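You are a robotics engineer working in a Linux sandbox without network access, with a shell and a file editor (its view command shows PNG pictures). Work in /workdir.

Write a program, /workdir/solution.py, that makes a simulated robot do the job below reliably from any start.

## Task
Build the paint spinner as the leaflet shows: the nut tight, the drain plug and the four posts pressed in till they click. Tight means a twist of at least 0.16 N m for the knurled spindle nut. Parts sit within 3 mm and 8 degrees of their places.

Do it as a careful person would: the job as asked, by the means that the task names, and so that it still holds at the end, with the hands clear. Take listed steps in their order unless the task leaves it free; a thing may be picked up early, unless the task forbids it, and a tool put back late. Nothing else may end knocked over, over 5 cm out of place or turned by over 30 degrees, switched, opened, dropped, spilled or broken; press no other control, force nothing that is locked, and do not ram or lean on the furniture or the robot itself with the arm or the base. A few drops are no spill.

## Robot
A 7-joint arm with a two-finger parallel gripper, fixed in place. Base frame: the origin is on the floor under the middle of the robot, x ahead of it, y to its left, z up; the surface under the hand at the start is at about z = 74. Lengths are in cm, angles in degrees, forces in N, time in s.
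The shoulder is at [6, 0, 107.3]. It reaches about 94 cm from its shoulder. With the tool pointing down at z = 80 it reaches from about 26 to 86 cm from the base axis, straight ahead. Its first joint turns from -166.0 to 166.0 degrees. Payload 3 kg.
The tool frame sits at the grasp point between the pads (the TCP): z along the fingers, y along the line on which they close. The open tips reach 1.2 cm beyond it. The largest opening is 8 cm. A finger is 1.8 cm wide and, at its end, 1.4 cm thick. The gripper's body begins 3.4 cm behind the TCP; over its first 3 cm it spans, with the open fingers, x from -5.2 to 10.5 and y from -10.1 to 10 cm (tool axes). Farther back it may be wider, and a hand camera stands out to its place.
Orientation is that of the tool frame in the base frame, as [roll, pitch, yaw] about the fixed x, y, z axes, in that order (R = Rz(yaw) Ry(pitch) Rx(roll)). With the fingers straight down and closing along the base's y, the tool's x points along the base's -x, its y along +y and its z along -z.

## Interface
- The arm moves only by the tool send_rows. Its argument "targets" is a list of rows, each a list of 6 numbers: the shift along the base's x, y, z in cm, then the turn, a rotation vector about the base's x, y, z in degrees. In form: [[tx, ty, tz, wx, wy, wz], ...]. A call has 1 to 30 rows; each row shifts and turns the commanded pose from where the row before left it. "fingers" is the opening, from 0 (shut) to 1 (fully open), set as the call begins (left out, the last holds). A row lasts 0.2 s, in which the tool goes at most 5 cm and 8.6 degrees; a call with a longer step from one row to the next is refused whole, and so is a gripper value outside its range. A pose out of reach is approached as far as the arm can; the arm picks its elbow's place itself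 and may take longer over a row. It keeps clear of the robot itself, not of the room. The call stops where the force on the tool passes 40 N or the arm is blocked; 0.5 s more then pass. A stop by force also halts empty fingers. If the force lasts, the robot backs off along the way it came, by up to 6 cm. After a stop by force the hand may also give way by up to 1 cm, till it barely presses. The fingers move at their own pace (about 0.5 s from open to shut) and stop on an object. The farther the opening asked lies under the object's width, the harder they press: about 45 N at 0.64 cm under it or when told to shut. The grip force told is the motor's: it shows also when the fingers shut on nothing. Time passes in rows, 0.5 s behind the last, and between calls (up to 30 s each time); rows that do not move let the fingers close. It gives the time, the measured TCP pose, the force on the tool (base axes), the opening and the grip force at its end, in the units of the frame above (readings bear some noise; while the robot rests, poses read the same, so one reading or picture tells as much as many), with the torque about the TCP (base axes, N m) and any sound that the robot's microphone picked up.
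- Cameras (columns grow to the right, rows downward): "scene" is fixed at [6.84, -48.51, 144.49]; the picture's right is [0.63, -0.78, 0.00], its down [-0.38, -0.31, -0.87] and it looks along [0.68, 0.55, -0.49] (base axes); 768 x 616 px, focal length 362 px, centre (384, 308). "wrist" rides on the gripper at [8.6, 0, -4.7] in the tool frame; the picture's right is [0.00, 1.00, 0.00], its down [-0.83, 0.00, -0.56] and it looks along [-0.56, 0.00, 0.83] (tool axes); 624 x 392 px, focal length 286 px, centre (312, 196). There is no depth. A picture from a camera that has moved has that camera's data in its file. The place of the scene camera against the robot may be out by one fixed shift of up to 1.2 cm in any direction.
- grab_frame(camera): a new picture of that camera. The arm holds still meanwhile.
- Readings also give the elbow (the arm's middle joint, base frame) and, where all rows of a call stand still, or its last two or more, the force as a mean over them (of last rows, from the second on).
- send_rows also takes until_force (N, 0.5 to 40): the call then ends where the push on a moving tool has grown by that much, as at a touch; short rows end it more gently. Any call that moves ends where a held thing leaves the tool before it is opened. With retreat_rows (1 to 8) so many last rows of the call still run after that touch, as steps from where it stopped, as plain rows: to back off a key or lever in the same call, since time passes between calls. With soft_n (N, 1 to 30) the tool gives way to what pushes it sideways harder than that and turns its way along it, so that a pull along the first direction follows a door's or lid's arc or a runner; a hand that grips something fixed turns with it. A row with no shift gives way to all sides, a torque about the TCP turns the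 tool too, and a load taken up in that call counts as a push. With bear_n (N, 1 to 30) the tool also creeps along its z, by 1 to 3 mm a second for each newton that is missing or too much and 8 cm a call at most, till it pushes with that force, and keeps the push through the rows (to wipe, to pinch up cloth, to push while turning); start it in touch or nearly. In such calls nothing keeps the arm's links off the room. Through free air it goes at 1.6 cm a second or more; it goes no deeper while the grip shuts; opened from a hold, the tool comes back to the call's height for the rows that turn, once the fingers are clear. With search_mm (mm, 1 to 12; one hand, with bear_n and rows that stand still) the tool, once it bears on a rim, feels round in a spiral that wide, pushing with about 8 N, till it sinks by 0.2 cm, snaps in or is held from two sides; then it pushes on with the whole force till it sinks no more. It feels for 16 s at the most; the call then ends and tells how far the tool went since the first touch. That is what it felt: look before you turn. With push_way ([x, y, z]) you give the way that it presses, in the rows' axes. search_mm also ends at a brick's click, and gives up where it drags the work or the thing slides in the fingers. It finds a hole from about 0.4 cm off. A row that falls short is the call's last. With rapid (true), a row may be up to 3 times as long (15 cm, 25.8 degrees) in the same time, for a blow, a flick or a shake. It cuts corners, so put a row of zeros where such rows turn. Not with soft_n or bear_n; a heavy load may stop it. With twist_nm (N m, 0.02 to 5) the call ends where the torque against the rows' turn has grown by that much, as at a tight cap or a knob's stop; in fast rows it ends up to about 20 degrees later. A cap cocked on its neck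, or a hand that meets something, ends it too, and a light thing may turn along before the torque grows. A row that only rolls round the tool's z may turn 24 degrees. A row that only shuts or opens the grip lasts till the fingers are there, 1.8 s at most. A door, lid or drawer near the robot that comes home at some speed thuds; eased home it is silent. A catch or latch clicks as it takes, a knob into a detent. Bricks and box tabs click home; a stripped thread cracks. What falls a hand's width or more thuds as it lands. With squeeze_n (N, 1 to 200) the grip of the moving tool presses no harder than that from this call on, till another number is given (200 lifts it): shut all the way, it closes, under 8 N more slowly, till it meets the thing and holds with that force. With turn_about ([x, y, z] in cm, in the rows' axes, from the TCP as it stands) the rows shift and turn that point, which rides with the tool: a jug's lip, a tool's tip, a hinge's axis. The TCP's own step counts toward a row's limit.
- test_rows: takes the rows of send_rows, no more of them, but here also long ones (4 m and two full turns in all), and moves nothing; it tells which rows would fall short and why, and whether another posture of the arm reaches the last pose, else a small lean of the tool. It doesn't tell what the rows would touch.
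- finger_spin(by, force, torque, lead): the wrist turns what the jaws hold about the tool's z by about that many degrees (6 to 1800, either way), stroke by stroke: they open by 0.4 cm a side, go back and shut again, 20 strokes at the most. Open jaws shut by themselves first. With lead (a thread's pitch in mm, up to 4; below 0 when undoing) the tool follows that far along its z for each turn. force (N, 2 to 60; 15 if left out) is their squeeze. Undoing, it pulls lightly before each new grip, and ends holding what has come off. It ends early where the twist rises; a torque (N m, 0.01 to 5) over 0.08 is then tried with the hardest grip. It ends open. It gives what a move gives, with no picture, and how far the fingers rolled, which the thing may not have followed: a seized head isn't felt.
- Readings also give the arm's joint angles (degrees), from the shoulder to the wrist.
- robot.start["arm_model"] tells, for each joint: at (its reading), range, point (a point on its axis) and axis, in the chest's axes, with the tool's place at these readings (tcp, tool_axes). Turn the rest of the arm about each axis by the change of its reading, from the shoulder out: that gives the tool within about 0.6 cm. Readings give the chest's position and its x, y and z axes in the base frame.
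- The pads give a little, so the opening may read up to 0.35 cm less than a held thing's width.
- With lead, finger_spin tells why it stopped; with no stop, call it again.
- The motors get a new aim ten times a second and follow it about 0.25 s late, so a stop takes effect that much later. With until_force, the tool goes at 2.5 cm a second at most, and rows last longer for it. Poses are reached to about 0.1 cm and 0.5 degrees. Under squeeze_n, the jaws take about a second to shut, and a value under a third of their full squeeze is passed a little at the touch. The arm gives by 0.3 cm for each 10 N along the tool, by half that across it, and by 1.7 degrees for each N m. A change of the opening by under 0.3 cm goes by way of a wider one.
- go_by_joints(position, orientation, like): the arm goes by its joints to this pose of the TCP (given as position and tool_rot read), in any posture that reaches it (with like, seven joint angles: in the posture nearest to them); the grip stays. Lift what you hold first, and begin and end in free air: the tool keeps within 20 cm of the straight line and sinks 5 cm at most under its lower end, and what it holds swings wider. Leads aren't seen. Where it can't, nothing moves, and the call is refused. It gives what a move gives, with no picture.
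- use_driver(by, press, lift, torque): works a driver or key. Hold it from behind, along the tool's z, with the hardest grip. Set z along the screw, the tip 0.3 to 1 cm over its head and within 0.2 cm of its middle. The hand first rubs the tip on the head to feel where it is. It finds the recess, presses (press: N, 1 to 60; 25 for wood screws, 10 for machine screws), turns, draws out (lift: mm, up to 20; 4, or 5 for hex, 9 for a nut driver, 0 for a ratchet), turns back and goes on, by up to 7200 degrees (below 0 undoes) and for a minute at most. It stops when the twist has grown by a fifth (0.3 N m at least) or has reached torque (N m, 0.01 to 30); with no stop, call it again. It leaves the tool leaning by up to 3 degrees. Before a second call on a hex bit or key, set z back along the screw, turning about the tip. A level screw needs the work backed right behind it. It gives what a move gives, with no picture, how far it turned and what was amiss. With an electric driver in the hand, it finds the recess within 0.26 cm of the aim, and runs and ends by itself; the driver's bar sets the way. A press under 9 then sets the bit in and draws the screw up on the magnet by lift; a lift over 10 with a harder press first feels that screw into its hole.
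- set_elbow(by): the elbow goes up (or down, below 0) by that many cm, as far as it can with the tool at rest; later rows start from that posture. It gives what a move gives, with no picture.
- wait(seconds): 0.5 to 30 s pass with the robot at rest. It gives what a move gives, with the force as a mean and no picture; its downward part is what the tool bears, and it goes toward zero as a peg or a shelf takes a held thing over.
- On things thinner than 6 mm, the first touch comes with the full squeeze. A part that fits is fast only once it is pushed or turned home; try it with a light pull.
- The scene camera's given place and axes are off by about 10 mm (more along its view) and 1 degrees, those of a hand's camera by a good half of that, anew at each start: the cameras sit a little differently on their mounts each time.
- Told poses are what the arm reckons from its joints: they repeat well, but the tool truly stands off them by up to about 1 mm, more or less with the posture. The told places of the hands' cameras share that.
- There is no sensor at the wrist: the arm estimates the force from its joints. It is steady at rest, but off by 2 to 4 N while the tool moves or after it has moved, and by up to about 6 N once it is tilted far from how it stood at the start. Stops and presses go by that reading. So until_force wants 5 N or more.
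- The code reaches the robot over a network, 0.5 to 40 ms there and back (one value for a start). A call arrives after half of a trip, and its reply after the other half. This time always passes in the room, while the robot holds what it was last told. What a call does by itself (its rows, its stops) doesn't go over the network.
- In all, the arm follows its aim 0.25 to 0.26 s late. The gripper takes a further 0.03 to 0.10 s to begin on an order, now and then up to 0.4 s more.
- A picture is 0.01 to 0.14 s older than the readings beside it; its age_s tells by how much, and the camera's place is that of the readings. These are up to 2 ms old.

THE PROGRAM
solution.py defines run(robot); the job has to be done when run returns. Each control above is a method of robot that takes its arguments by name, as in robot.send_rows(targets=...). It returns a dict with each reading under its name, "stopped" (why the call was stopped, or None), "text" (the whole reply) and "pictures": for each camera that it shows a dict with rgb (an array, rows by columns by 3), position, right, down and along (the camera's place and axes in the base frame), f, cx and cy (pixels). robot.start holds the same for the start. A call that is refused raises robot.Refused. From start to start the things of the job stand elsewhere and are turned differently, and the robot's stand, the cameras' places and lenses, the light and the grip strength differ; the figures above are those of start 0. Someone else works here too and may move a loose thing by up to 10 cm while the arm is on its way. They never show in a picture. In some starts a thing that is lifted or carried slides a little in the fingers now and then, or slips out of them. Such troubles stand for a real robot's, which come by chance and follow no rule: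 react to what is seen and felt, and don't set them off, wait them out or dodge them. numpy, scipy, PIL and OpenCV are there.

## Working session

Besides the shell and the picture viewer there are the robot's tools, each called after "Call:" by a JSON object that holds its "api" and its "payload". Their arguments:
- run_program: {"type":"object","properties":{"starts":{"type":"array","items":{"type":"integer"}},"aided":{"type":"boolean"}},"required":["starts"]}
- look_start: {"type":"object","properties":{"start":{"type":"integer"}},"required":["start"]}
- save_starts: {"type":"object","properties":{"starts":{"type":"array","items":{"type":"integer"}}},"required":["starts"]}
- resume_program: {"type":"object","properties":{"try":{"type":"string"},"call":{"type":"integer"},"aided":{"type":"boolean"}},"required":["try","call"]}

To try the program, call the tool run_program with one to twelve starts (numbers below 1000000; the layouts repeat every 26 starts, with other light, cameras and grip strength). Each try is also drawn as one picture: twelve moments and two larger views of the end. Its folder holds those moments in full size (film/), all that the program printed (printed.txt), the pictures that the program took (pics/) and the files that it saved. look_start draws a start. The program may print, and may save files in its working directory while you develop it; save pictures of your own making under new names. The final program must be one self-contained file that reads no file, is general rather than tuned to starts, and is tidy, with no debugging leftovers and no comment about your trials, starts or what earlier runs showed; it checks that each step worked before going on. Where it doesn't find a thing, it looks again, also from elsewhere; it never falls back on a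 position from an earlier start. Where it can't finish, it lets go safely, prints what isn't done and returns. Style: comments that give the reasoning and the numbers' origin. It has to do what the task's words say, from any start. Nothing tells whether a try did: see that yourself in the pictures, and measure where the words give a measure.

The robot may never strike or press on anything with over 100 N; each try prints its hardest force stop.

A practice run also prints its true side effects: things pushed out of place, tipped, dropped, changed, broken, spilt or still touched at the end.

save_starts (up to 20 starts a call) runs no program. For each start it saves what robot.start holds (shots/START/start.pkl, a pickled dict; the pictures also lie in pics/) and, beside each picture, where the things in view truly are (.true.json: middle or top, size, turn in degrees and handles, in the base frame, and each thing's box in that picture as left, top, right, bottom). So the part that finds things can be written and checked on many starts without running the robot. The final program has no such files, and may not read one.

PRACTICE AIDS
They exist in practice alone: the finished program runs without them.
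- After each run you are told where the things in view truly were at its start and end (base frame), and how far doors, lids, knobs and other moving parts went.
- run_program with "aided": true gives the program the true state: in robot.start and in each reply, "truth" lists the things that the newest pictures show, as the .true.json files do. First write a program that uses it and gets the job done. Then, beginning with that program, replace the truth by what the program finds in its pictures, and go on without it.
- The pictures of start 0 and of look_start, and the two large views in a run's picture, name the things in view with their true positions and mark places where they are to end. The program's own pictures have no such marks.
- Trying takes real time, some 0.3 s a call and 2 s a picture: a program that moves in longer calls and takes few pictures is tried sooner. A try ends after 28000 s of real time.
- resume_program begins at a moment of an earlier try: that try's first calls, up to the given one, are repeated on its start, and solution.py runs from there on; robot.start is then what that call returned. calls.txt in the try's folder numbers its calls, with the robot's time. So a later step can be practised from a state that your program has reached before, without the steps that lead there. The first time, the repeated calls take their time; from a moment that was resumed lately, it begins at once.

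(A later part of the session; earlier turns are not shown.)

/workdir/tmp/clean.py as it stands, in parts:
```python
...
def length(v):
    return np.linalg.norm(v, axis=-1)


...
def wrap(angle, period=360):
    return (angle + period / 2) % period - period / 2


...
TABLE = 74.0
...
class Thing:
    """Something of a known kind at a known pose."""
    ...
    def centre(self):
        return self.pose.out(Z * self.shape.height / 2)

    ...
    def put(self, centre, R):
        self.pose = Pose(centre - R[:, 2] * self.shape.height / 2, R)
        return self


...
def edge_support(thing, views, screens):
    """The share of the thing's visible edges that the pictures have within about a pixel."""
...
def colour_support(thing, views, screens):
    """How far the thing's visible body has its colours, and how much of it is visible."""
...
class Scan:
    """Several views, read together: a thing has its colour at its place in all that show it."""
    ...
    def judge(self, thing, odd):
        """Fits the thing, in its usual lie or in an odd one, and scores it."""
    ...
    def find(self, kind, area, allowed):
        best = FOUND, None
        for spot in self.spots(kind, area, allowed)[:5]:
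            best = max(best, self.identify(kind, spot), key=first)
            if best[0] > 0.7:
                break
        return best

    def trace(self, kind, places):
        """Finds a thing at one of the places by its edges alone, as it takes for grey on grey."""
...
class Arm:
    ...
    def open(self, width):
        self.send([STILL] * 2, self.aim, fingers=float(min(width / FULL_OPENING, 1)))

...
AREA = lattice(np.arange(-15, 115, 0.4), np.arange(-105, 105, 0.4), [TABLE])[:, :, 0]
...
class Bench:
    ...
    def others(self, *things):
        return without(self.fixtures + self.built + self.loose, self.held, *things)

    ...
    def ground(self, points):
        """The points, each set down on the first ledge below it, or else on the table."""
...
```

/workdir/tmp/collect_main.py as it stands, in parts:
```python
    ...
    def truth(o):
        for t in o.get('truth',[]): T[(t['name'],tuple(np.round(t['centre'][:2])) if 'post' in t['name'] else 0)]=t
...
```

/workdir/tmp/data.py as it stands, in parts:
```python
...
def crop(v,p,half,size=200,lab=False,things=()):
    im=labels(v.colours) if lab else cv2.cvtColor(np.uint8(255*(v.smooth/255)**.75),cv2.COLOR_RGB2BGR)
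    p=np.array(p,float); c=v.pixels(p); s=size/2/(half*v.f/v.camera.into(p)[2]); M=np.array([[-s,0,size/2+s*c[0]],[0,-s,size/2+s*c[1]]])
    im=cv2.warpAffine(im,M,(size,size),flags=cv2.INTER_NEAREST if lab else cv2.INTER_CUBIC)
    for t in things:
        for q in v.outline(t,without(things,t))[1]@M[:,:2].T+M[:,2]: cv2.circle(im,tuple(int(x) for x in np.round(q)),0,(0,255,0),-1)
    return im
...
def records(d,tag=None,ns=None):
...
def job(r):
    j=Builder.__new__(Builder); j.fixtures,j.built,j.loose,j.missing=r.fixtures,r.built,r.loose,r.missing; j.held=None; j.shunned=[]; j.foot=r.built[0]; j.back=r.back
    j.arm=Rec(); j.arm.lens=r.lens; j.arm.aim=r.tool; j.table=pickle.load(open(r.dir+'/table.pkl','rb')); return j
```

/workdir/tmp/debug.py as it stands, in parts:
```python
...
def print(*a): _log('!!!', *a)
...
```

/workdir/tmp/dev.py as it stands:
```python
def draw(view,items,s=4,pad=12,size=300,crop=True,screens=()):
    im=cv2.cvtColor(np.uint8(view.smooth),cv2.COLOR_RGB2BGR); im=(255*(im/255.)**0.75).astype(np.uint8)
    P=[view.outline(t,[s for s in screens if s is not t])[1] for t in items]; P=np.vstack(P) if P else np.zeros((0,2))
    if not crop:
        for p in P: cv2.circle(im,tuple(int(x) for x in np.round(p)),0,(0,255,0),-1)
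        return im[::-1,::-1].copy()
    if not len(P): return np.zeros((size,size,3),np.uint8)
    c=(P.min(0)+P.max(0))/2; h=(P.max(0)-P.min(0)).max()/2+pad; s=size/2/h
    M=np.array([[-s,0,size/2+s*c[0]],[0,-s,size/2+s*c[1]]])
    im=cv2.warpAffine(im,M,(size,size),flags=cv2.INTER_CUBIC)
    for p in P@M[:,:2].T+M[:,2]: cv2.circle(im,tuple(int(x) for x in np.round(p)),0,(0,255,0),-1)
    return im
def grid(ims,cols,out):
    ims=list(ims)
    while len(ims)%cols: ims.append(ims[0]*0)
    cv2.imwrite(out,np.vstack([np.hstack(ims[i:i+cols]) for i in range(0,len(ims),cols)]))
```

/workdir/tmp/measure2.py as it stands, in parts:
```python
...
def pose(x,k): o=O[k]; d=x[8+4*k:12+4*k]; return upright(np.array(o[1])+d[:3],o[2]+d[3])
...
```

View /workdir/tmp/v.png

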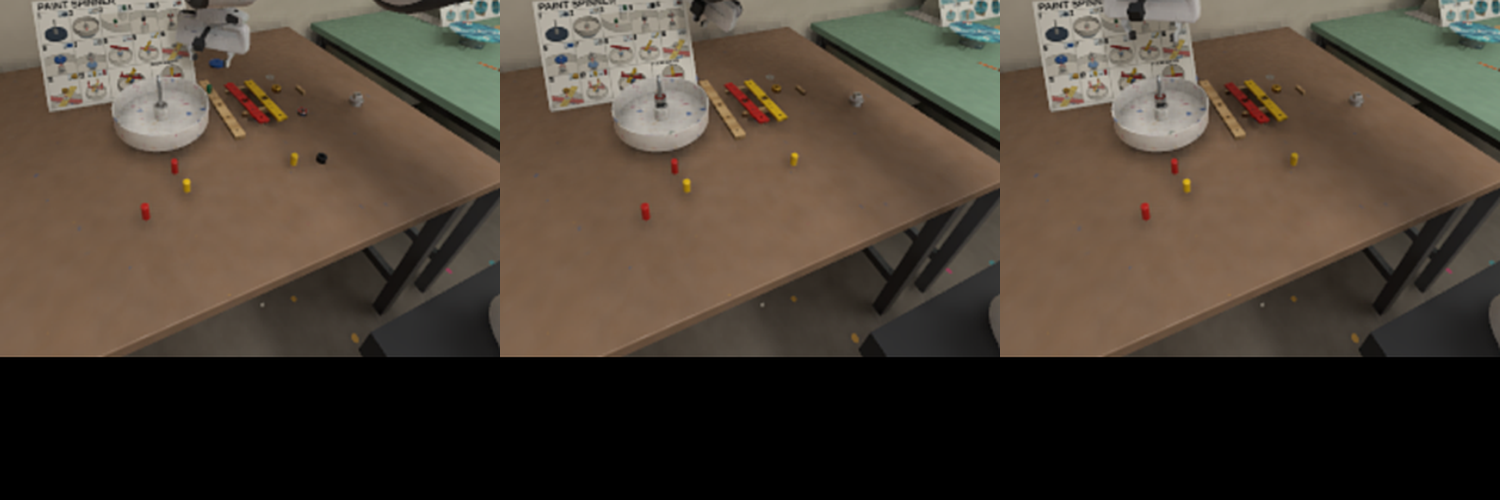

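```bash
cd /workdir && cat src/e_find.py; cat tmp/data.py tmp/ed.py tmp/res.py
```

```text
# ---------------------------------------------------------------- finding things

STANDING, ANYHOW = (1, 1, 0, 0, 0, 10), (1, 1, 0.5, 10, 10, 10)  # spreads for fit
FOUND = 0.5  # support: things score 0.6 to 0.95 where they are, look-alikes and shadows under 0.4
GLIMPSED = 0.35  # will do for a thing at the very place where it is expected


class Scan:
    """Several views, read together: a thing has its colour at its place in all that show it."""

    def __init__(self, views, known):
        self.views, self.known = views, list(known)
        self.colours = {view: view.unexplained(known) for view in views}

    def share(self, colours, points):
        """How far the views agree that the points have one of the colours; near views count more."""
        votes, voters = np.zeros((2, *points.shape[:-1]))
        for view in self.views:
            seen, at = view.shows(points)
            colour, weight = self.colours[view][at], seen / np.sum((points - view.camera.p) ** 2, -1)
            votes += weight * (colour & colours > 0)
            voters += weight * np.where(colour == KNOWN, 0.25, 1)
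        return votes / (voters + 1e-4)

    def nearest(self, point):
        """The scan of just those few views that show the point best."""
        near, showing = copy.copy(self), [view for view in self.views if view.shows(point)[0]]
        near.views = sorted(showing, key=lambda view: length(view.camera.p - point))[:5]
        return near

    def spots(self, kind, area, allowed):
        """The likeliest places of the kind's colour on a level lattice, the best first."""
        shape, cell = SHAPES[kind], length(area[1, 0] - area[0, 0])
        share = np.zeros(allowed.shape, np.float32)
        share[allowed] = self.share(shape.colour, area[allowed] + Z * np.clip(shape.height, 0.5, 1.2))
        blur = min(shape.radius * 0.6, 4) / cell
        share = ndimage.gaussian_filter(share, blur) - 0.7 * ndimage.gaussian_filter(share, 3 * blur)
        peaks = (share == ndimage.maximum_filter(share, int(3 * blur) | 1)) & (share > 0.03)
        return area[peaks][np.argsort(-share[peaks])]

    def guesses(self, kind, spot, turns):
        """For each turn, the thing where its body best covers its colour round the spot; best first."""
        shape = SHAPES[kind]
        cell = 0.2 + shape.ball / 80
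        slack = int((0.7 + 0.4 * shape.ball) / cell)
        reach = slack + int((1.1 * shape.ball + 1.2) / cell)
        bodies = [Thing(kind).put(spot, R) for R in turns]
        for thing in bodies:
            # An arm may lie on its rests or on the table; between the two, the fit finds either.
            thing.pose.p[2] += spot[2] - thing.lowest + (0.9 if "arm" in kind and thing.pose.tilt < 1 else 0)
        cells = [np.round((thing.pose.out(np.vstack([shape.body, shape.halo])) - spot) / cell).astype(int)
                 for thing in bodies]
        span = np.arange(-reach, reach + 1)
        volume = spot + cell * lattice(span, span, np.arange(max(c[:, 2].max() for c in cells) + 1))
        share = self.share(shape.colours, volume)
        shifts = square(slack, 1)
        worth = np.r_[np.full(len(shape.body), 1 / len(shape.body)), np.full(len(shape.halo), -1 / len(shape.halo))]
        merits = []
        for thing, own in zip(bodies, cells):
            x, y, z = np.moveaxis(own + shifts[:, None] + [reach, reach, 0], -1, 0)
            merit = (share[x, y, z] * (z >= 0)) @ worth
            thing.pose = thing.pose.shifted(cell * shifts[merit.argmax()])
            merits.append(merit.max())
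        return [bodies[k] for k in np.argsort(merits)[::-1] if merits[k] > 0.15]

    def identify(self, kind, spot):
        """The thing of this kind at the spot, however it lies, with its support."""
        near, best = self.nearest(spot + Z), (0.0, None)
        for odd, turns in enumerate(lies(kind)):
            if not near.views or best[0] > 0.8 or not turns:
                break
            for thing in near.guesses(kind, spot, turns)[:8 if odd else 6 if kind == "hub" else 3]:
                best = max(best, near.judge(thing, odd), key=first)
        if kind in PEGS and best[1] and best[1].pose.tilt > 30:
            # Only the small peg tells which way round a pin lies: try it end for end.
            ends = Pose(Z * (SHAPES[kind].height + PEGS[kind]), turn(X * 180))
            best = max(best, near.judge(Thing(kind, best[1].pose @ ends), True), key=first)
        return best

    def judge(self, thing, odd):
        """Fits the thing, in its usual lie or in an odd one, and scores it."""
        spread = ANYHOW if odd or "arm" in thing.kind else STANDING
        slide(thing, self.views, square(3.5 if thing.kind == "bowl" else 0.8, 0.13), self.known)
        reaches = (10, 8, 5, 3, 2) if spread is ANYHOW and thing.shape.ball > 4 else (3, 3, 2)
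        fit([thing], self.views, spread, reaches, self.known)
        if "arm" in thing.kind:
            faces = thing, Thing(thing.kind, thing.pose @ thing.shape.flip)
            thing = max(faces, key=lambda face: scale_votes(face, self.views, self.known))
        return support(thing, self.views, self.known) - self.doubt(thing, odd), thing

    def doubt(self, thing, odd):
        """What speaks against a find: it is inside something, leans on air, or has been fitted more freely."""
        skin = thing.pose.out(thing.shape.skin)
        gap = min(other.shape.gap(other.pose.into(skin)).min() for other in self.known)
        doubt = 0.5 * (gap < -0.8)  # deeper than two things' errors add up to
        if odd:
            unpropped = abs(wrap(thing.pose.tilt, 90)) > 12 and gap > 0.5
            doubt += 0.06 + np.clip(max(-gap, TABLE - thing.lowest) - 0.2, 0.2 * unpropped, 0.25)
        return doubt

    def find(self, kind, area, allowed):
        best = FOUND, None
        for spot in self.spots(kind, area, allowed)[:5]:
            best = max(best, self.identify(kind, spot), key=first)
            if best[0] > 0.7:
                break
        return best

    def trace(self, kind, places):
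        """Finds a thing at one of the places by its edges alone, as it takes for grey on grey."""
        near, best = self.nearest(places.mean(0)), (FOUND, None)
        shifts = (places[:, None] + square(0.14, 0.133)).reshape(-1, 3) - places.mean(0)
        for R in itertools.chain(*lies(kind)):
            thing = Thing(kind).put(places.mean(0), R)
            if near.views and abs(wrap(thing.pose.tilt, 180 if kind == "washer" else 90)) < 1:
                thing.pose.p[2] += thing.centre[2] - thing.lowest
                slide(thing, near.views, shifts, [])
                best = max(best, near.judge(thing, thing.pose.tilt > 1), key=first)
            if best[0] > 0.7:
                break
        return best

    def table(self, area):
        """Which points of the lattice lie on the table top, a finger's width from its edge."""
        bare = ndimage.binary_opening(self.share(BARE, area) > 0.5, iterations=8)
        patches = ndimage.label(bare)[0]
        largest = np.argwhere(patches == np.bincount(patches[bare], minlength=1).argmax())
        top = np.zeros(bare.shape, np.uint8)
        cv2.fillConvexPoly(top, cv2.convexHull(np.int32(largest[:, ::-1])), 1)
        return ndimage.binary_erosion(top, iterations=6)

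    def leaflet(self, area, table):
        """The leaflet stands where the bare table ends in the longest straight line of white."""
        area, table = area[::3, ::3], table[::3, ::3]
        white, bare = (np.float32(self.share(colour, area) * table) for colour in (GREY, BARE))
        window = lattice(*[np.arange(-23, 24) * length(area[1, 0] - area[0, 0])] * 2, [0])[:, :, 0]
        merits = []
        for yaw in range(-90, 90, 3):
            behind, along, _ = np.moveaxis(window @ turn(Z * yaw), -1, 0)
            bands = [np.float32((abs(behind - offset) < 1.5) & (abs(along) < 21)) for offset in (1.5, -1.5)]
            merits.append(np.prod([cv2.filter2D(a, -1, b / b.sum()) for a, b in zip((white, bare), bands)], 0))
        k, i, j = np.unravel_index(np.argmax(merits), np.shape(merits))
        R = turn(Z * (3 * k - 90)) @ turn(-Y * 60)  # it leans back by 30 degrees
        sheet = Thing("leaflet").put(area[i, j] + R[:, 0] * 14.85, R)
        fit([sheet], self.views, (2, 2, 0.1, 2, 2, 5), (10, 6, 3))
        return sheet


def lies(kind):
    """The turns in which a thing usually stands, and those in which it may lie or lean."""
    oblong = not np.isscalar(SHAPES[kind].solids[0][0])
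    usual = [turn(Z * yaw) for yaw in (range(0, 180, 5) if oblong else range(0, 90, 15) if kind == "hub" else [0])]
    if "arm" in kind:
        return usual, [R @ turn(lean) for R in usual for lean in (X * -35, X * 35, X * 90, Y * -20, Y * 20)]
    if oblong:
        return usual, []
    tilts = (10, 25) if kind == "bowl" else (35, 65, 90) if kind in REVERSIBLE else (35, 65, 90, 120)
    return usual, [turn(X * 180)] + [turn(Z * yaw) @ turn(Y * tilt) for yaw in range(0, 360, 30) for tilt in tilts]


import glob,json,pickle,time,sys,os
for _f in sorted(glob.glob('/workdir/src/*.py')): exec(compile(open(_f).read(),_f,'exec'))
exec(open('/workdir/tmp/dev.py').read())
np.set_printoptions(precision=2,suppress=True,linewidth=200)
KIND={'splash bowl':'bowl','spacer sleeve':'sleeve','ball bearing':'bearing','paint shield':'shield','spinner hub':'hub','wide washer':'washer','red spinner arm':'red arm','yellow spinner arm':'yellow arm','drain plug':'plug','red canvas post':'red post','yellow canvas post':'yellow post','knurled spindle nut':'nut','cast spinner foot':'foot','leaflet':'leaflet'}
def picture(f):
    j=json.load(open(f[:-4]+'.json')); j['rgb']=cv2.imread(f)[...,::-1].copy(); return j
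def load_run(d):
    L=json.load(open(d+'/log.json')); fs=sorted(glob.glob(d+'/pics/*_wrist.png'))[1:]
    assert len(fs)==len(L),(len(fs),len(L))
    lens=Lens(); views=[]; T={}
    for l,f in zip(L,fs):
        v=View(picture(f),lens,l['opening']); v.tag=l['tag']; v.truth=l['truth']; views.append(v)
        for t in l['truth']:
            T.setdefault((t['name'],tuple(np.round(t['centre'][:2])) if 'post' in t['name'] else 0),t)
    T=[dict(t,kind=KIND[t['name']]) for t in T.values()]
    return views,lens,T
RUNS=sorted(glob.glob('/workdir/runs/016_start*'),key=lambda d:int(d.split('start')[1]))
PAL={0:(255,0,255),BARE:(60,80,110),WOOD:(150,200,255),GREY:(200,200,200),BLACK:(0,0,0),SLATE:(130,90,50),BLUE:(255,80,0),GREEN:(0,200,0),RED:(0,0,255),YELLOW:(0,255,255),KNOWN:(90,130,90)}
def labels(c):
    im=np.zeros((*c.shape,3),np.uint8)
    for k,v in PAL.items(): im[c==k]=v
    return im
def crop(v,p,half,size=200,lab=False,things=()):
    im=labels(v.colours) if lab else cv2.cvtColor(np.uint8(255*(v.smooth/255)**.75),cv2.COLOR_RGB2BGR)
    p=np.array(p,float); c=v.pixels(p); s=size/2/(half*v.f/v.camera.into(p)[2]); M=np.array([[-s,0,size/2+s*c[0]],[0,-s,size/2+s*c[1]]])
    im=cv2.warpAffine(im,M,(size,size),flags=cv2.INTER_NEAREST if lab else cv2.INTER_CUBIC)
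    for t in things:
        for q in v.outline(t,without(things,t))[1]@M[:,:2].T+M[:,2]: cv2.circle(im,tuple(int(x) for x in np.round(q)),0,(0,255,0),-1)
    return im
def load_det(n):
    d=[r for r in RUNS if r.endswith('start%d'%n)][0]; views,lens,T=load_run(d)
    val,lens.table_tint,th=pickle.load(open('tmp/det_%d.pkl'%n,'rb')); lens.set(val)
    for v in views: v.mask_fingers()
    return views,lens,T,[Thing(k,Pose(p,R)) for k,p,R in th]
class Rec: pass
def records(d,tag=None,ns=None):
    d=glob.glob('/workdir/runs/'+d)[0] if not d.startswith('/') else d
    fs=sorted(glob.glob(d+'/pics/*_wrist.png'),key=lambda f:int(os.path.basename(f).split('_')[0])); R=pickle.load(open(d+'/rec.pkl','rb'))
    for r,f in zip(R,fs[-len(R):]):
        if tag and tag not in r['tags'] or ns and r['n'] not in ns: continue
        o=Rec(); o.__dict__.update(r); o.dir=d; lens=Lens(); lens.set(r['lens']); lens.table_tint=r['tint']; o.lens=lens
        o.view=View(picture(f),lens,r['opening']); o.tool=Pose(*r['tool'])
        for k in ('fixtures','built','loose','missing'): setattr(o,k,[Thing(a,Pose(p,R)) for a,p,R in r[k]])
        o.things=o.fixtures+o.built+o.loose
        if r['held']: o.grip=Pose(*r['grip']); o.held=Thing(r['held'],o.tool@o.grip.inverse())
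        yield o
def job(r):
    j=Builder.__new__(Builder); j.fixtures,j.built,j.loose,j.missing=r.fixtures,r.built,r.loose,r.missing; j.held=None; j.shunned=[]; j.foot=r.built[0]; j.back=r.back
    j.arm=Rec(); j.arm.lens=r.lens; j.arm.aim=r.tool; j.table=pickle.load(open(r.dir+'/table.pkl','rb')); return j
import glob
def sub(a,b,n=1):
    fs=[f for f in sorted(glob.glob('/workdir/src/*.py'))+['/workdir/tmp/debug.py'] if a in open(f).read()]
    assert len(fs)==1,(fs,a)
    s=open(fs[0]).read(); assert n==0 or s.count(a)==n,(s.count(a),a); open(fs[0],'w').write(s.replace(a,b))
def between(a,z,b):
    fs=[f for f in sorted(glob.glob('/workdir/src/*.py')) if a in open(f).read()]
    assert len(fs)==1,(fs,a)
    s=open(fs[0]).read(); i=s.index(a); j=s.index(z,i+1) if z else len(s); open(fs[0],'w').write(s[:i]+b+s[j:])
# python tmp/res.py <run> <n> '<code using self>' : solution.py that restores the state of picture n, then runs the code
import sys,pickle,base64,zlib,os,numpy as np
d='/workdir/runs/'+sys.argv[1]; r=[r for r in pickle.load(open(d+'/rec.pkl','rb')) if r['n']<=int(sys.argv[2])][-1]
r['table']=pickle.load(open(d+'/table.pkl','rb')); r.pop('truth')
os.system('sh /workdir/tmp/mk.sh')
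open('/workdir/solution.py','a').write('''
import base64,zlib
def _build(self):
    r=pickle.loads(zlib.decompress(base64.b64decode(%r)))
    self.arm.lens.set(r['lens']); self.arm.lens.table_tint=r['tint']; self.table=r['table']; self.back=r['back']
    for k in ('fixtures','built','loose','missing'): setattr(self,k,[Thing(a,Pose(p,R)) for a,p,R in r[k]])
    self.foot=self.built[0]
    def P(kind): return next(p for p in self.missing+self.loose if p.kind==kind)
    self.home=self.foot.pose.p; self.bowl_is_turned=len(self.built)>2; self.nut_is_tight=len(self.built)>10
    def go(n,again=1):
        for k in range(n):
            if length(self.foot.pose.p - self.home) > 1: self.insist(lambda _: self.move_foot(self.home))
            if not self.undone() or not self.insist(lambda a: self.advance(a+(again and not k))): return
    def drop(kind,r,az,h=17,lean=0):
        part=P(kind); self.pick(part,plan(part,self.put_aside(part),self.obstacles(part)))
        p=self.home+toward(self.back+az)*r+Z*h
        self.travel(Pose(p,turn(Y*lean)@self.arm.aim.R)); self.arm.open(8); self.held=None; self.lose(part); _log('!!! DROPPED',kind,p)
    exec(%r,dict(globals(),self=self,P=P,go=go,drop=drop))
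Builder.build=_build
'''%(base64.b64encode(zlib.compress(pickle.dumps(r))),sys.argv[3]))
```

```bash
cd /workdir && awk '$1>=920 && $1<=985' runs/047_start127/out.txt | cut -c1-200 | head -30; echo; awk '$1>=470 && $1<=620' runs/047_start128/out.txt | cut -c1-200 | head -40
```

```text
 921     ~ send_rows [61.85, -26.06, 75.26] F [-0.5, -0.1, -0.4] w 4.61   stopped in row 10: the force on the tool changed by as much as was asked; the commanded pose now lies on the row's line, as fa
 931   ~ send_rows [70.14, 8.78, 90.07] F [-0.7, 0.6, 0.4] w 0.0   stopped in row 4: the held thing left the tool; the commanded pose is now the measured one
 931   LOSE check_hold washer true [61.9, -26.0, 74.1] err [ 8.24 34.79 14.88] tilt 0/0
 931 !!! Setback: the washer slipped out of the fingers.
 938 mount washer 1
 938   seek washer
 956 !!! Setback: the washer is no longer where it was.
 963 mount washer 2
 963   seek washer
 973     LOSE look washer true [70.1, 10.8, 76.5] err [ 3.14 20.75 -1.08] tilt 83/0
 980 !!! Setback: the washer is no longer where it was.

 472   ~ send_rows [71.42, 29.15, 92.45] F [0.0, -0.4, 0.9] w 4.24 thud  
 473   !!! DROP nut from foot 5 height 18
 473   LOSE check_hold nut true [82.7, -2.2, 74.7] err [-11.27  31.36  17.14] tilt 0/0
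 473 !!! Setback: the nut slipped out of the fingers.
 480 mount nut 1
 480   seek nut
 495   inspected nut true [74.0, 25.2, 77.1] err [-0.07 -0.05  0.05] tilt 0/0
 495 fish_out nut
 495   shift washer
 495     pick washer cost 1.1 lean 5/5 play 1.8 at [68.98 32.93 88.66]
 498       confirm support 0.90 washer true [69.0, 33.0, 87.3] err [-0.12  0.05  0.  ] tilt 0/0
 507     set_down
 523       inspected washer true [49.8, 49.8, 74.1] err [-0.04 -0.01  0.  ] tilt 0/0
 523   shift yellow arm
 523     pick yellow arm cost 1.1 lean 0/0 play 1.8 at [65.37 33.01 87.75]
 528       confirm support 0.15 yellow arm true [69.0, 32.9, 86.8] err [-0.09  0.02  0.  ] tilt 0/0 yaw 14
 528       LOSE confirm yellow arm true [69.0, 32.9, 86.8] err [-0.13  0.03  0.  ] tilt 0/0 yaw 14
 528 !!! Setback: the yellow arm has moved.
 538 fish_out nut
 538   seek yellow arm
 612 !!! Setback: the yellow arm is not to be seen.
```

```bash
cd /workdir && sed -n 95,268p src/d_fit.py
```

```text
            SLATE: (brown < -0.6) & plain,
            BLACK: (brown < -0.12) & (light < -0.5) | (light < -1.5),
            GREY: (brown < -0.22) & plain,
            WOOD: (yellow - warm > 0.07) & (brown > -0.1),
            BARE: plain,
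        }
        return np.select(list(rules.values()), list(rules)).astype(np.uint16)

    def unexplained(self, things):
        """The colours, with those pixels marked KNOWN that the given things account for."""
        colours = self.colours.copy()
        for thing in things:
            covered = self.mask([thing.pose.out(corners) for corners in thing.shape.corners])
            colours[covered & (colours & thing.shape.colours > 0)] = KNOWN
        return colours

    def slopes(self):
        """The products xx, xy and yy of the colours' slopes, in the measure of contrast."""
        x, y = (cv2.Sobel(self.smooth, -1, *order, scale=1.5 / 8) for order in ((1, 0), (0, 1)))
        level = cv2.blur(self.smooth.mean(2), (7, 7)) + 25
        return np.dstack([np.sum(a * b, 2) / level ** 2 for a, b in ((x, x), (x, y), (y, y))])

    def contrast(self, pixels, normals, offsets):
        """How sharply the colour changes across the normals, as a share of the brightness."""
        ahead, behind = (
            cv2.remap(self.smooth, np.float32(pixels[:, None] + normals[:, None] * (offsets + step)[:, None]),
                      None, cv2.INTER_LINEAR, borderMode=cv2.BORDER_REPLICATE) for step in (0.75, -0.75))
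        return length(ahead - behind) / ((ahead + behind).mean((1, 2))[:, None] / 2 + 25)

    def outline(self, thing, screens):
        """The thing's visible edge points (own frame), their pixels, normals and weights."""
        points, tangents, weights = thing.shape.outline(thing.pose.into(self.camera.p))
        seen = self.sees(thing.pose.out(points), screens)
        points, tangents, weights = points[seen], tangents[seen], weights[seen]
        pixels = self.pixels(thing.pose.out(points))
        along = unit(self.pixels(thing.pose.out(points + 0.01 * tangents)) - pixels)
        return points, pixels, along[:, ::-1] * [1, -1], weights

    def match(self, thing, reach, screens):
        """Pairs the thing's edge points with the picture's edges within reach (pixels)."""
        points, pixels, normals, weights = self.outline(thing, screens)
        if not len(points):
            return Match(points, pixels, normals, weights, weights)
        offsets = np.arange(-reach - 0.5, reach + 0.6, 0.5)
        c = self.contrast(pixels, normals, offsets)
        left, mid, right = c[:, :-2], c[:, 1:-1], c[:, 2:]
        clear = np.clip((mid - FAINT_EDGE) / (CLEAR_EDGE - FAINT_EDGE), 0, 1) * (mid >= left) * (mid > right)
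        merit = clear * (1 + mid) * np.exp(-(offsets[1:-1] / reach) ** 2)
        row, best = np.arange(len(points)), merit.argmax(1)
        left, mid, right = left[row, best], mid[row, best], right[row, best]
        fine = np.clip(0.25 * (right - left) / np.maximum(2 * mid - left - right, 1e-6), -0.25, 0.25)
        found = pixels + normals * (offsets[best + 1] + fine)[:, None]
        return Match(points, found, normals, weights, clear[row, best])

    def match_patch(self, thing, *_):
        """Pairs the bounds of the thing's main body with those of the largest patch of its colour.

        That is rough, but right however far off the thing or the lens is thought to be.
        """
        patch = cv2.morphologyEx(np.uint8(self.colours == thing.shape.colour), cv2.MORPH_OPEN, np.ones((5, 5)))
        contours = cv2.findContours(patch, cv2.RETR_EXTERNAL, cv2.CHAIN_APPROX_SIMPLE)[0]
        border = max(contours, key=cv2.contourArea, default=np.zeros((1, 1, 2), int))[:, 0]
        corners, normals = thing.shape.corners[0], ring(1, 24)[:, :2]
        points = corners[(self.pixels(thing.pose.out(corners)) @ normals.T).argmax(0)]
        found = border[(border @ normals.T).argmax(0)]
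        return Match(points, found, normals, np.ones(24), np.all((found > 2) & (found < self.size - 3), 1))


# ---------------------------------------------------------------- fitting shapes to pictures

Match = collections.namedtuple("Match", "points found normals weights clear")


def misses(view, thing, match):
    return np.sum((view.pixels(thing.pose.out(match.points)) - match.found) * match.normals, 1)


def solve(residuals, weights, start, spread, scale):
    """Robust Gauss-Newton. The values are drawn to 0 with the given standard deviations."""
    values, free = np.array(start, float), np.flatnonzero(spread)
    prior, r = np.diag(1 / spread[free] ** 2), residuals(values)
    J = np.array([(residuals(values + 1e-3 * np.eye(len(values))[k]) - r) / 1e-3 for k in free])
    for _ in range(4):
        w = weights / (1 + (r / scale) ** 2) ** 2
        values[free] -= np.linalg.solve((J * w) @ J.T + prior, (J * w) @ r + prior @ values[free])
        r = residuals(values)
    return values


def fit(things, views, spread, reaches, screens=(), lens_spread=0, pivot=None, pair=View.match):
    """Moves the things, and the lens if it has any spread, till their edges lie on the pictures'.

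    spread says how far a thing may be off along and about the axes; 0 holds it fast. Given a pivot
    (a frame), the things move as one, about that. Edges are paired anew for each of the reaches.
    """
    lens, pivots = views[0].lens, [pivot or Pose(thing.centre) for thing in things]
    before = [frame.inverse() @ thing.pose for frame, thing in zip(pivots, things)]
    spreads = np.r_[np.full(6, lens_spread), np.tile(spread, 1 if pivot else len(things))]
    values = np.r_[lens.values, np.zeros(len(spreads) - 6)]

    def residuals(values):
        lens.set(values[:6])
        moves = itertools.cycle(values[6:].reshape(-1, 2, 3))
        for thing, frame, pose, (shift, twist) in zip(things, pivots, before, moves):
            thing.pose = frame @ Pose(shift, turn(twist)) @ pose
        return np.concatenate([misses(*sight) for sight in sights])

    for reach in reaches:
        sights = [(view, thing, pair(view, thing, reach, without(screens, thing)))
                  for view in views for thing in things]
        sights = [sight for sight in sights if sight[2].clear.any()]
        if sights:
            weights = np.concatenate([match.weights * match.clear for _, _, match in sights])
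            values = solve(residuals, weights, values, spreads, 0.3 + reach / 3)


def slide(thing, views, shifts, screens):
    """Shifts the thing by that one of the shifts which lays most of its edges on the pictures'."""
    merit = np.zeros(len(shifts))
    for view in views:
        outline = view.outline(thing, without(screens, thing))
        points, _, normals, weights = (a[::len(a) // 80 + 1] for a in outline)
        seen, at = view.shows(thing.pose.out(points) + shifts[:, None])
        products = normals[:, [0, 0, 1]] * normals[:, [0, 1, 1]] * [1, 2, 1]
        slopes = view.slopes[at]
        # An edge that runs across the expected one counts for nothing.
        across = 2 * np.einsum("spk,pk->sp", slopes, products) - slopes[..., 0] - slopes[..., 2]
        merit += (seen * np.minimum(np.sqrt(np.maximum(across, 0)), 2 * CLEAR_EDGE)) @ weights
    if merit.any():
        thing.pose = thing.pose.shifted(shifts[merit.argmax()])


def square(reach, step):
    """Level shifts up to the reach."""
    span = np.arange(-int(reach / step), int(reach / step) + 1) * step
    return lattice(span, span, [0]).reshape(-1, 3)


def edge_support(thing, views, screens):
    """The share of the thing's visible edges that the pictures have within about a pixel."""
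    found = total = 0.0
    for view in views:
        match = view.match(thing, 2, without(screens, thing))
        found += np.sum(match.weights * match.clear * np.exp(-(misses(view, thing, match) / 1.3) ** 4))
        total += match.weights.sum()
    return found / (total + 3)


def colour_support(thing, views, screens):
    """How far the thing's visible body has its colours, and how much of it is visible."""
    points, right = thing.pose.out(thing.shape.body), []
    for view in views:
        seen = points[view.sees(points, without(screens, thing))]
        right.extend(view.colours[view.shows(seen)[1]] & thing.shape.colours > 0)
    enough = 0.35 if thing.shape.colours & GREY else 0.7  # steel walls mirror the table
    return min(1, sum(right) / (len(right) + 1) / enough), len(right) / len(points)


def support(thing, views, screens):
    return edge_support(thing, views, screens) * colour_support(thing, views, screens)[0]


def scale_votes(arm, views, screens):
    """How many of the arm's scale marks show as dark lines, less those that ought to and don't."""
    votes = 0
    for view, x in itertools.product(views, ARM_MARKS):
        patch = arm.pose.out(lattice(x + np.linspace(-0.4, 0.4, 17), np.linspace(-0.6, 0.6, 13), [arm.shape.height]))
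        if unit(view.camera.p - arm.centre) @ arm.pose.axis > 0.3 and view.sees(patch[8, ::6, 0], screens).all():
            profile = view.smooth[view.shows(patch)[1]].mean((1, 2, 3))
            votes += 1 if profile.min() < (1 - 2 * FAINT_EDGE) * np.median(profile) else -1
    return votes
```

```bash
cd /workdir && cat > tmp/t1.py <<'E'
exec(open('/workdir/tmp/data.py').read())
R=[r for r in records('047_start127',ns=range(932,957))]
for r in R: print(r.n,r.tags[:3],[ (t.centre,round(t.pose.tilt)) for t in r.loose+r.missing if t.kind=='washer'], [t['centre'] for t in r.truth.get('washer',[])])
ims=[crop(r.view,[70.1,10.8,76.5],5,250) for r in R[-6:]]
cv2.imwrite('tmp/v.png',np.hstack(ims))
E
OMP_NUM_THREADS=1 python tmp/t1.py
```

```text
934 ['views_of', 'measure_spinner', 'advance'] [(array([70.14,  8.79, 88.98]), 0)] []
936 ['views_of', 'measure_spinner', 'advance'] [(array([70.14,  8.79, 88.98]), 0)] [[70.1, 10.8, 76.5]]
938 ['views_of', 'measure_spinner', 'advance'] [(array([70.14,  8.79, 88.98]), 0)] [[70.1, 10.8, 76.5]]
941 ['views_of', 'seek', 'locate'] [(array([70.14,  8.79, 88.98]), 0)] [[70.1, 10.8, 76.5]]
943 ['views_of', 'seek', 'locate'] [(array([70.14,  8.79, 88.98]), 0)] [[70.1, 10.8, 76.5]]
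945 ['views_of', 'seek', 'locate'] [(array([70.14,  8.79, 88.98]), 0)] [[70.1, 10.8, 76.5]]
949 ['views_of', 'inspect', 'locate'] [(array([56.87, 18.06, 75.45]), 90)] []
954 ['views_of', 'inspect', 'locate'] [(array([56.87, 18.06, 75.45]), 90)] []
956 ['views_of', 'inspect', 'locate'] [(array([56.87, 18.06, 75.45]), 90)] [[70.1, 10.8, 76.5]]
```

View /workdir/tmp/v.png

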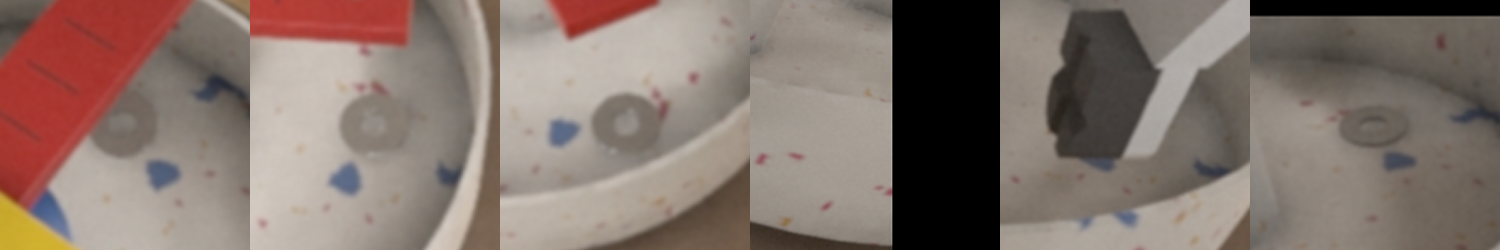

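```bash
cd /workdir && cat > tmp/t1.py <<'E'
exec(open('/workdir/tmp/data.py').read())
R=[r for r in records('047_start127',ns=range(932,1106))]
G=[]
for r in R:
    if 'seek' in r.tags:
        if G and r.n-G[-1][-1].n<6 and r.tags[0]==G[-1][-1].tags[0]: G[-1].append(r)
        else: G.append([r])
ims=[]
for g in G[:4]:
    r=g[-1]; j=job(r); views=[x.view for x in g]
    part=[p for p in r.missing if p.kind=='washer'][0]
    last=np.r_[part.centre[:2],TABLE]; allowed=j.table&(length(AREA-last)<22)
    storeys = [j.ground(AREA + Z * ceiling) for ceiling in (2, 6, 20)]
    fresh = np.diff([storey[..., 2] for storey in storeys], axis=0, prepend=0) > 0
    scan=Scan(views,j.others())
    finds = [scan.find(part.kind, storey, new) for storey, new in zip(storeys, fresh & allowed) if new.any()]
    finds += [scan.trace(part.kind, storey[new]) for storey, new in zip(storeys[1:], fresh[1:]) if new.any()]
    print(r.n,len(g),last,[(round(s,2),t and (t.centre,round(t.pose.tilt))) for s,t in finds])
    t=Thing('washer').put(np.array([70.1,10.8,76.5]),np.eye(3)); print('  true',scan.judge(t,False)[0],t.centre,edge_support(t,views,scan.known),colour_support(t,views,scan.known), [ (b.kind,b.centre) for b in j.built[:2]], r.truth['bowl'][0]['centre'])
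    f=max(finds,key=first)[1]
    ims.append(np.hstack([crop(v,f.centre,4,250,things=[f]) for v in views[:3]]+[crop(v,f.centre,4,250,lab=True) for v in views[:3]]))
    print('  false',edge_support(f,views,scan.known),colour_support(f,views,scan.known))
cv2.imwrite('tmp/v.png',np.vstack(ims))
E
OMP_NUM_THREADS=1 python tmp/t1.py
```

```text
945 3 [70.14  8.79 74.  ] [(np.float64(0.9), (array([56.87, 18.06, 75.45]), 90)), (0.5, None), (0.5, None), (np.float64(0.75), (array([70.16, 10.81, 76.62]), 0)), (0.5, None)]
  true 0.8039317511351604 [70.16 10.83 76.5 ] 0.8039317511351604 (1, 2.94) [('foot', array([68.95, 18.03, 81.45])), ('bowl', array([69.02, 18.11, 78.59]))] [68.7, 18.3, 78.5]
  false 0.9638854191774554 (1, 1.13)
970 3 [56.87 18.06 74.  ] [(np.float64(0.86), (array([73.24, 31.55, 75.42]), 83)), (0.5, None), (0.5, None), (np.float64(0.78), (array([70.15, 10.9 , 76.62]), 0)), (0.5, None)]
  true 0.8111940592574834 [70.23 10.92 76.5 ] 0.8111940592574834 (1, 1.9) [('foot', array([68.95, 18.03, 81.45])), ('bowl', array([69.02, 18.11, 78.59]))] [68.7, 18.3, 78.5]
  false 0.9191287281936016 (1, 1.0)
996 3 [73.24 31.55 74.  ] [(np.float64(0.72), (array([59.24, 26.06, 75.48]), 95)), (0.5, None), (0.5, None), (0.5, None), (0.5, None)]
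  true 0.31114187529292614 [70.16 10.82 76.5 ] 0.5626482244880414 (np.float64(0.5529953917050692), 0.3) [('foot', array([68.95, 18.03, 81.45])), ('bowl', array([69.02, 18.11, 78.59]))] [68.7, 18.3, 78.5]
  false 0.7791698542128469 (1, 2.08)
1022 3 [59.24 26.06 74.  ] [(np.float64(0.89), (array([75.52, 29.65, 75.35]), 90)), (0.5, None), (0.5, None), (np.float64(0.76), (array([70.02, 10.91, 76.62]), 0)), (0.5, None)]
  true 0.7739421980768737 [70.11 10.88 76.5 ] 0.7739421980768737 (1, 2.73) [('foot', array([68.95, 18.03, 81.45])), ('bowl', array([69.02, 18.11, 78.59]))] [68.7, 18.3, 78.5]
  false 0.9543874511968788 (1, 1.04)
```

View /workdir/tmp/v.png

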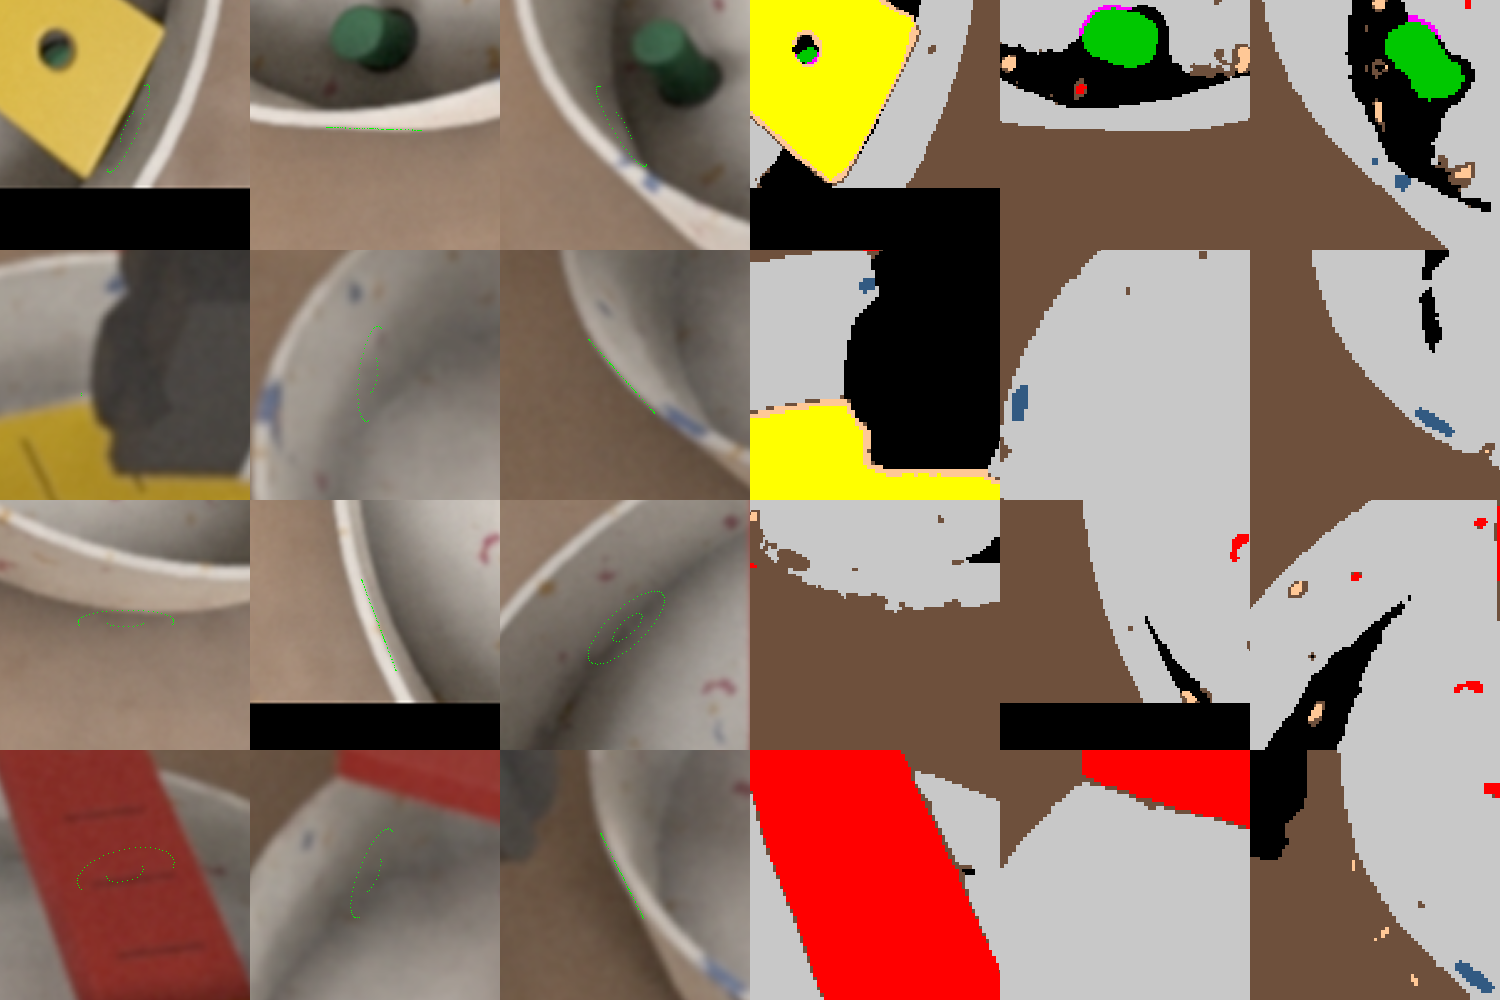

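```bash
cd /workdir && cat > tmp/t1.py <<'E'
exec(open('/workdir/tmp/data.py').read())
for r in records('047_start128',ns=range(400,545)):
    y=[t for t in r.built+r.loose+r.missing if t.kind=='yellow arm'][0]
    print(r.n,r.tags[1],'believed %.1f'%wrap(y.pose.yaw,180),[(t['yaw']) for k in ('yellow arm','red arm') for t in r.truth.get(k,[])])
E
OMP_NUM_THREADS=1 python tmp/t1.py; awk '$1>=498 && $1<=508' runs/047_start128/io.txt | cut -c1-220
```

```text
405 pick believed -7.6 [-8.0, 89.0]
499 send_r {'targets': ([0.0, 0.0, 0.0, 0.0, 0.0, 0.0], 2), 'fingers': 0.5750000000000005} -> 778.9 [68.97, 32.96, 95.68] [-179.9, -5.1, 159.9] F [0.0, -0.2, 0.8] T [-0.03, -0.1, -0.01] w 4.58 0.0 j [32, 38, -7, 80, 9, 6
500 send_r {'targets': ([0.0, 0.0, -6.4, 0.0, 0.0, 0.0], 13), 'until_force': 6} -> 782.0 [68.95, 32.97, 89.3] [180.0, -5.1, 159.9] F [-1.3, 0.6, 0.9] T [-0.06, -0.1, 0.07] w 4.58 0.0 j [32, 42, -7, 82, 10, 60, 42]  
501 send_r {'targets': ([0.0, 0.0, -0.6, 0.0, 0.0, 0.0], 5), 'until_force': 6} -> 783.6 [68.97, 32.93, 88.69] [-179.9, -5.1, 159.9] F [-0.3, 0.3, 1.2] T [-0.02, -0.05, 0.03] w 4.58 0.0 j [32, 42, -7, 83, 10, 59, 42]  
502 send_r {'targets': ([0.0, 0.0, -0.7, 0.0, 0.0, 0.0], 18), 'until_force': 5} -> 787.7 [68.96, 32.9, 87.91] [-179.9, -5.1, 159.9] F [-0.7, 1.0, 1.0] T [-0.03, -0.09, 0.04] w 4.58 0.1 j [32, 43, -7, 83, 10, 58, 42]  
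503 send_r {'targets': ([0.01, 0.02, 0.33, 0.0, 0.0, 0.0], 1)} -> 788.5 [69.02, 32.96, 88.22] [-179.9, -5.1, 159.9] F [-0.7, 0.2, 0.1] T [-0.06, -0.06, 0.01] w 4.58 0.1 j [32, 43, -7, 82, 10, 59, 42]  
504 send_r {'targets': ([-0.02, -0.02, 0.14, 0.0, 0.0, 0.0], 1)} -> 789.2 [68.98, 32.93, 88.48] [180.0, -5.1, 159.9] F [-0.5, 0.5, -0.2] T [-0.08, -0.07, 0.01] w 4.58 0.0 j [32, 43, -7, 83, 10, 59, 42]  
505 send_r {'targets': ([0.0, 0.0, 0.0, 0.0, 0.0, 0.0], 6), 'fingers': 0.0, 'squeeze_n': 6} -> 792.3 [68.98, 32.98, 88.48] [180.0, -5.1, 159.9] F [-1.2, 0.2, 0.7] T [-0.02, -0.22, -0.05] w 2.69 4.5 j [32, 43, -7, 83, 10,
506 send_r {'targets': ([0.0, 0.0, 0.0, 0.0, 0.0, 0.0], 6), 'fingers': 0.0, 'squeeze_n': 27} -> 794.1 [68.98, 32.98, 88.47] [180.0, -5.0, 159.9] F [-1.0, 0.5, 2.6] T [-0.04, -0.2, -0.03] w 2.62 22.0 j [32, 43, -7, 83, 10
507 send_r {'targets': ([0.0, 0.0, 2.0, 0.0, 0.0, 0.0], 7), 'until_force': 15} -> 796.0 [68.92, 32.92, 90.49] [180.0, -5.0, 159.9] F [-1.8, 0.8, 0.2] T [-0.18, -0.35, 0.06] w 2.62 21.8 j [32, 41, -7, 82, 9, 61, 42]  
508 send_r {'targets': ([0.0, 0.0, 2.04, 0.0, 0.0, 0.0], 2)} -> 797.2 [68.95, 32.97, 92.48] [-179.9, -5.1, 159.9] F [-0.3, 0.9, 0.9] T [-0.11, -0.11, 0.05] w 2.62 21.5 j [32, 40, -7, 82, 9, 63, 42]  Traceback (most recent call last):
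  File "/workdir/tmp/t1.py", line 3, in <module>
    y=[t for t in r.built+r.loose+r.missing if t.kind=='yellow arm'][0]
      ~~~~~~~~~~~~~~~~~~~~~~~~~~~~~~~~~~~~~~~~~~~~~~~~~~~~~~~~~~~~~~^^^
IndexError: list index out of range
```

```bash
cd /workdir && cat > tmp/t1.py <<'E'
exec(open('/workdir/tmp/data.py').read())
for r in records('047_start128',ns=range(400,545)):
    y=[round(wrap(t.pose.yaw,180),1) for t in r.built+r.loose+r.missing if t.kind=='yellow arm']
    print(r.n,r.tags[1],'believed',y,[(t['yaw']) for k in ('yellow arm','red arm') for t in r.truth.get(k,[])])
E
OMP_NUM_THREADS=1 python tmp/t1.py
```

```text
405 pick believed [np.float64(-7.6)] [-8.0, 89.0]
418 put_in believed [] [179.0, 89.0]
420 mount believed [] [179.0, 89.0]
425 sits believed [np.float64(-1.5)] [179.0, 88.0]
428 sits believed [np.float64(-1.5)] [179.0, 88.0]
432 pick believed [np.float64(-1.3)] [179.0, 88.0]
451 mount believed [np.float64(-1.3)] [179.0, 88.0]
456 sits believed [np.float64(-1.3)] [179.0, 88.0]
459 sits believed [np.float64(-1.3)] [179.0, 88.0]
464 pick believed [np.float64(-1.3)] [179.0, 88.0]
476 measure_spinner believed [np.float64(-1.3)] [179.0, 88.0]
478 measure_spinner believed [np.float64(-1.3)] [179.0, 88.0]
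480 measure_spinner believed [np.float64(-1.3)] [179.0, 88.0]
483 seek believed [np.float64(-1.3)] [179.0, 88.0]
485 seek believed [np.float64(-1.3)] [179.0, 88.0]
487 seek believed [np.float64(-1.3)] [179.0, 88.0]
490 inspect believed [np.float64(-1.3)] [179.0, 88.0]
492 inspect believed [np.float64(-1.3)] [179.0, 88.0]
495 inspect believed [np.float64(-1.3)] [179.0, 88.0]
498 pick believed [np.float64(-1.3)] [179.0, 88.0]
518 inspect believed [np.float64(-1.3)] [165.0, 78.0]
520 inspect believed [np.float64(-1.3)] [165.0, 78.0]
523 inspect believed [np.float64(-1.3)] [165.0, 78.0]
528 pick believed [np.float64(-1.3)] [165.0, 78.0]
533 measure_spinner believed [np.float64(-1.3)] [165.0, 78.0]
535 measure_spinner believed [np.float64(-1.3)] [165.0, 78.0]
538 measure_spinner believed [np.float64(-1.3)] [165.0, 78.0]
541 seek believed [np.float64(-1.3)] [165.0, 78.0]
543 seek believed [np.float64(-1.3)] [165.0, 78.0]
```

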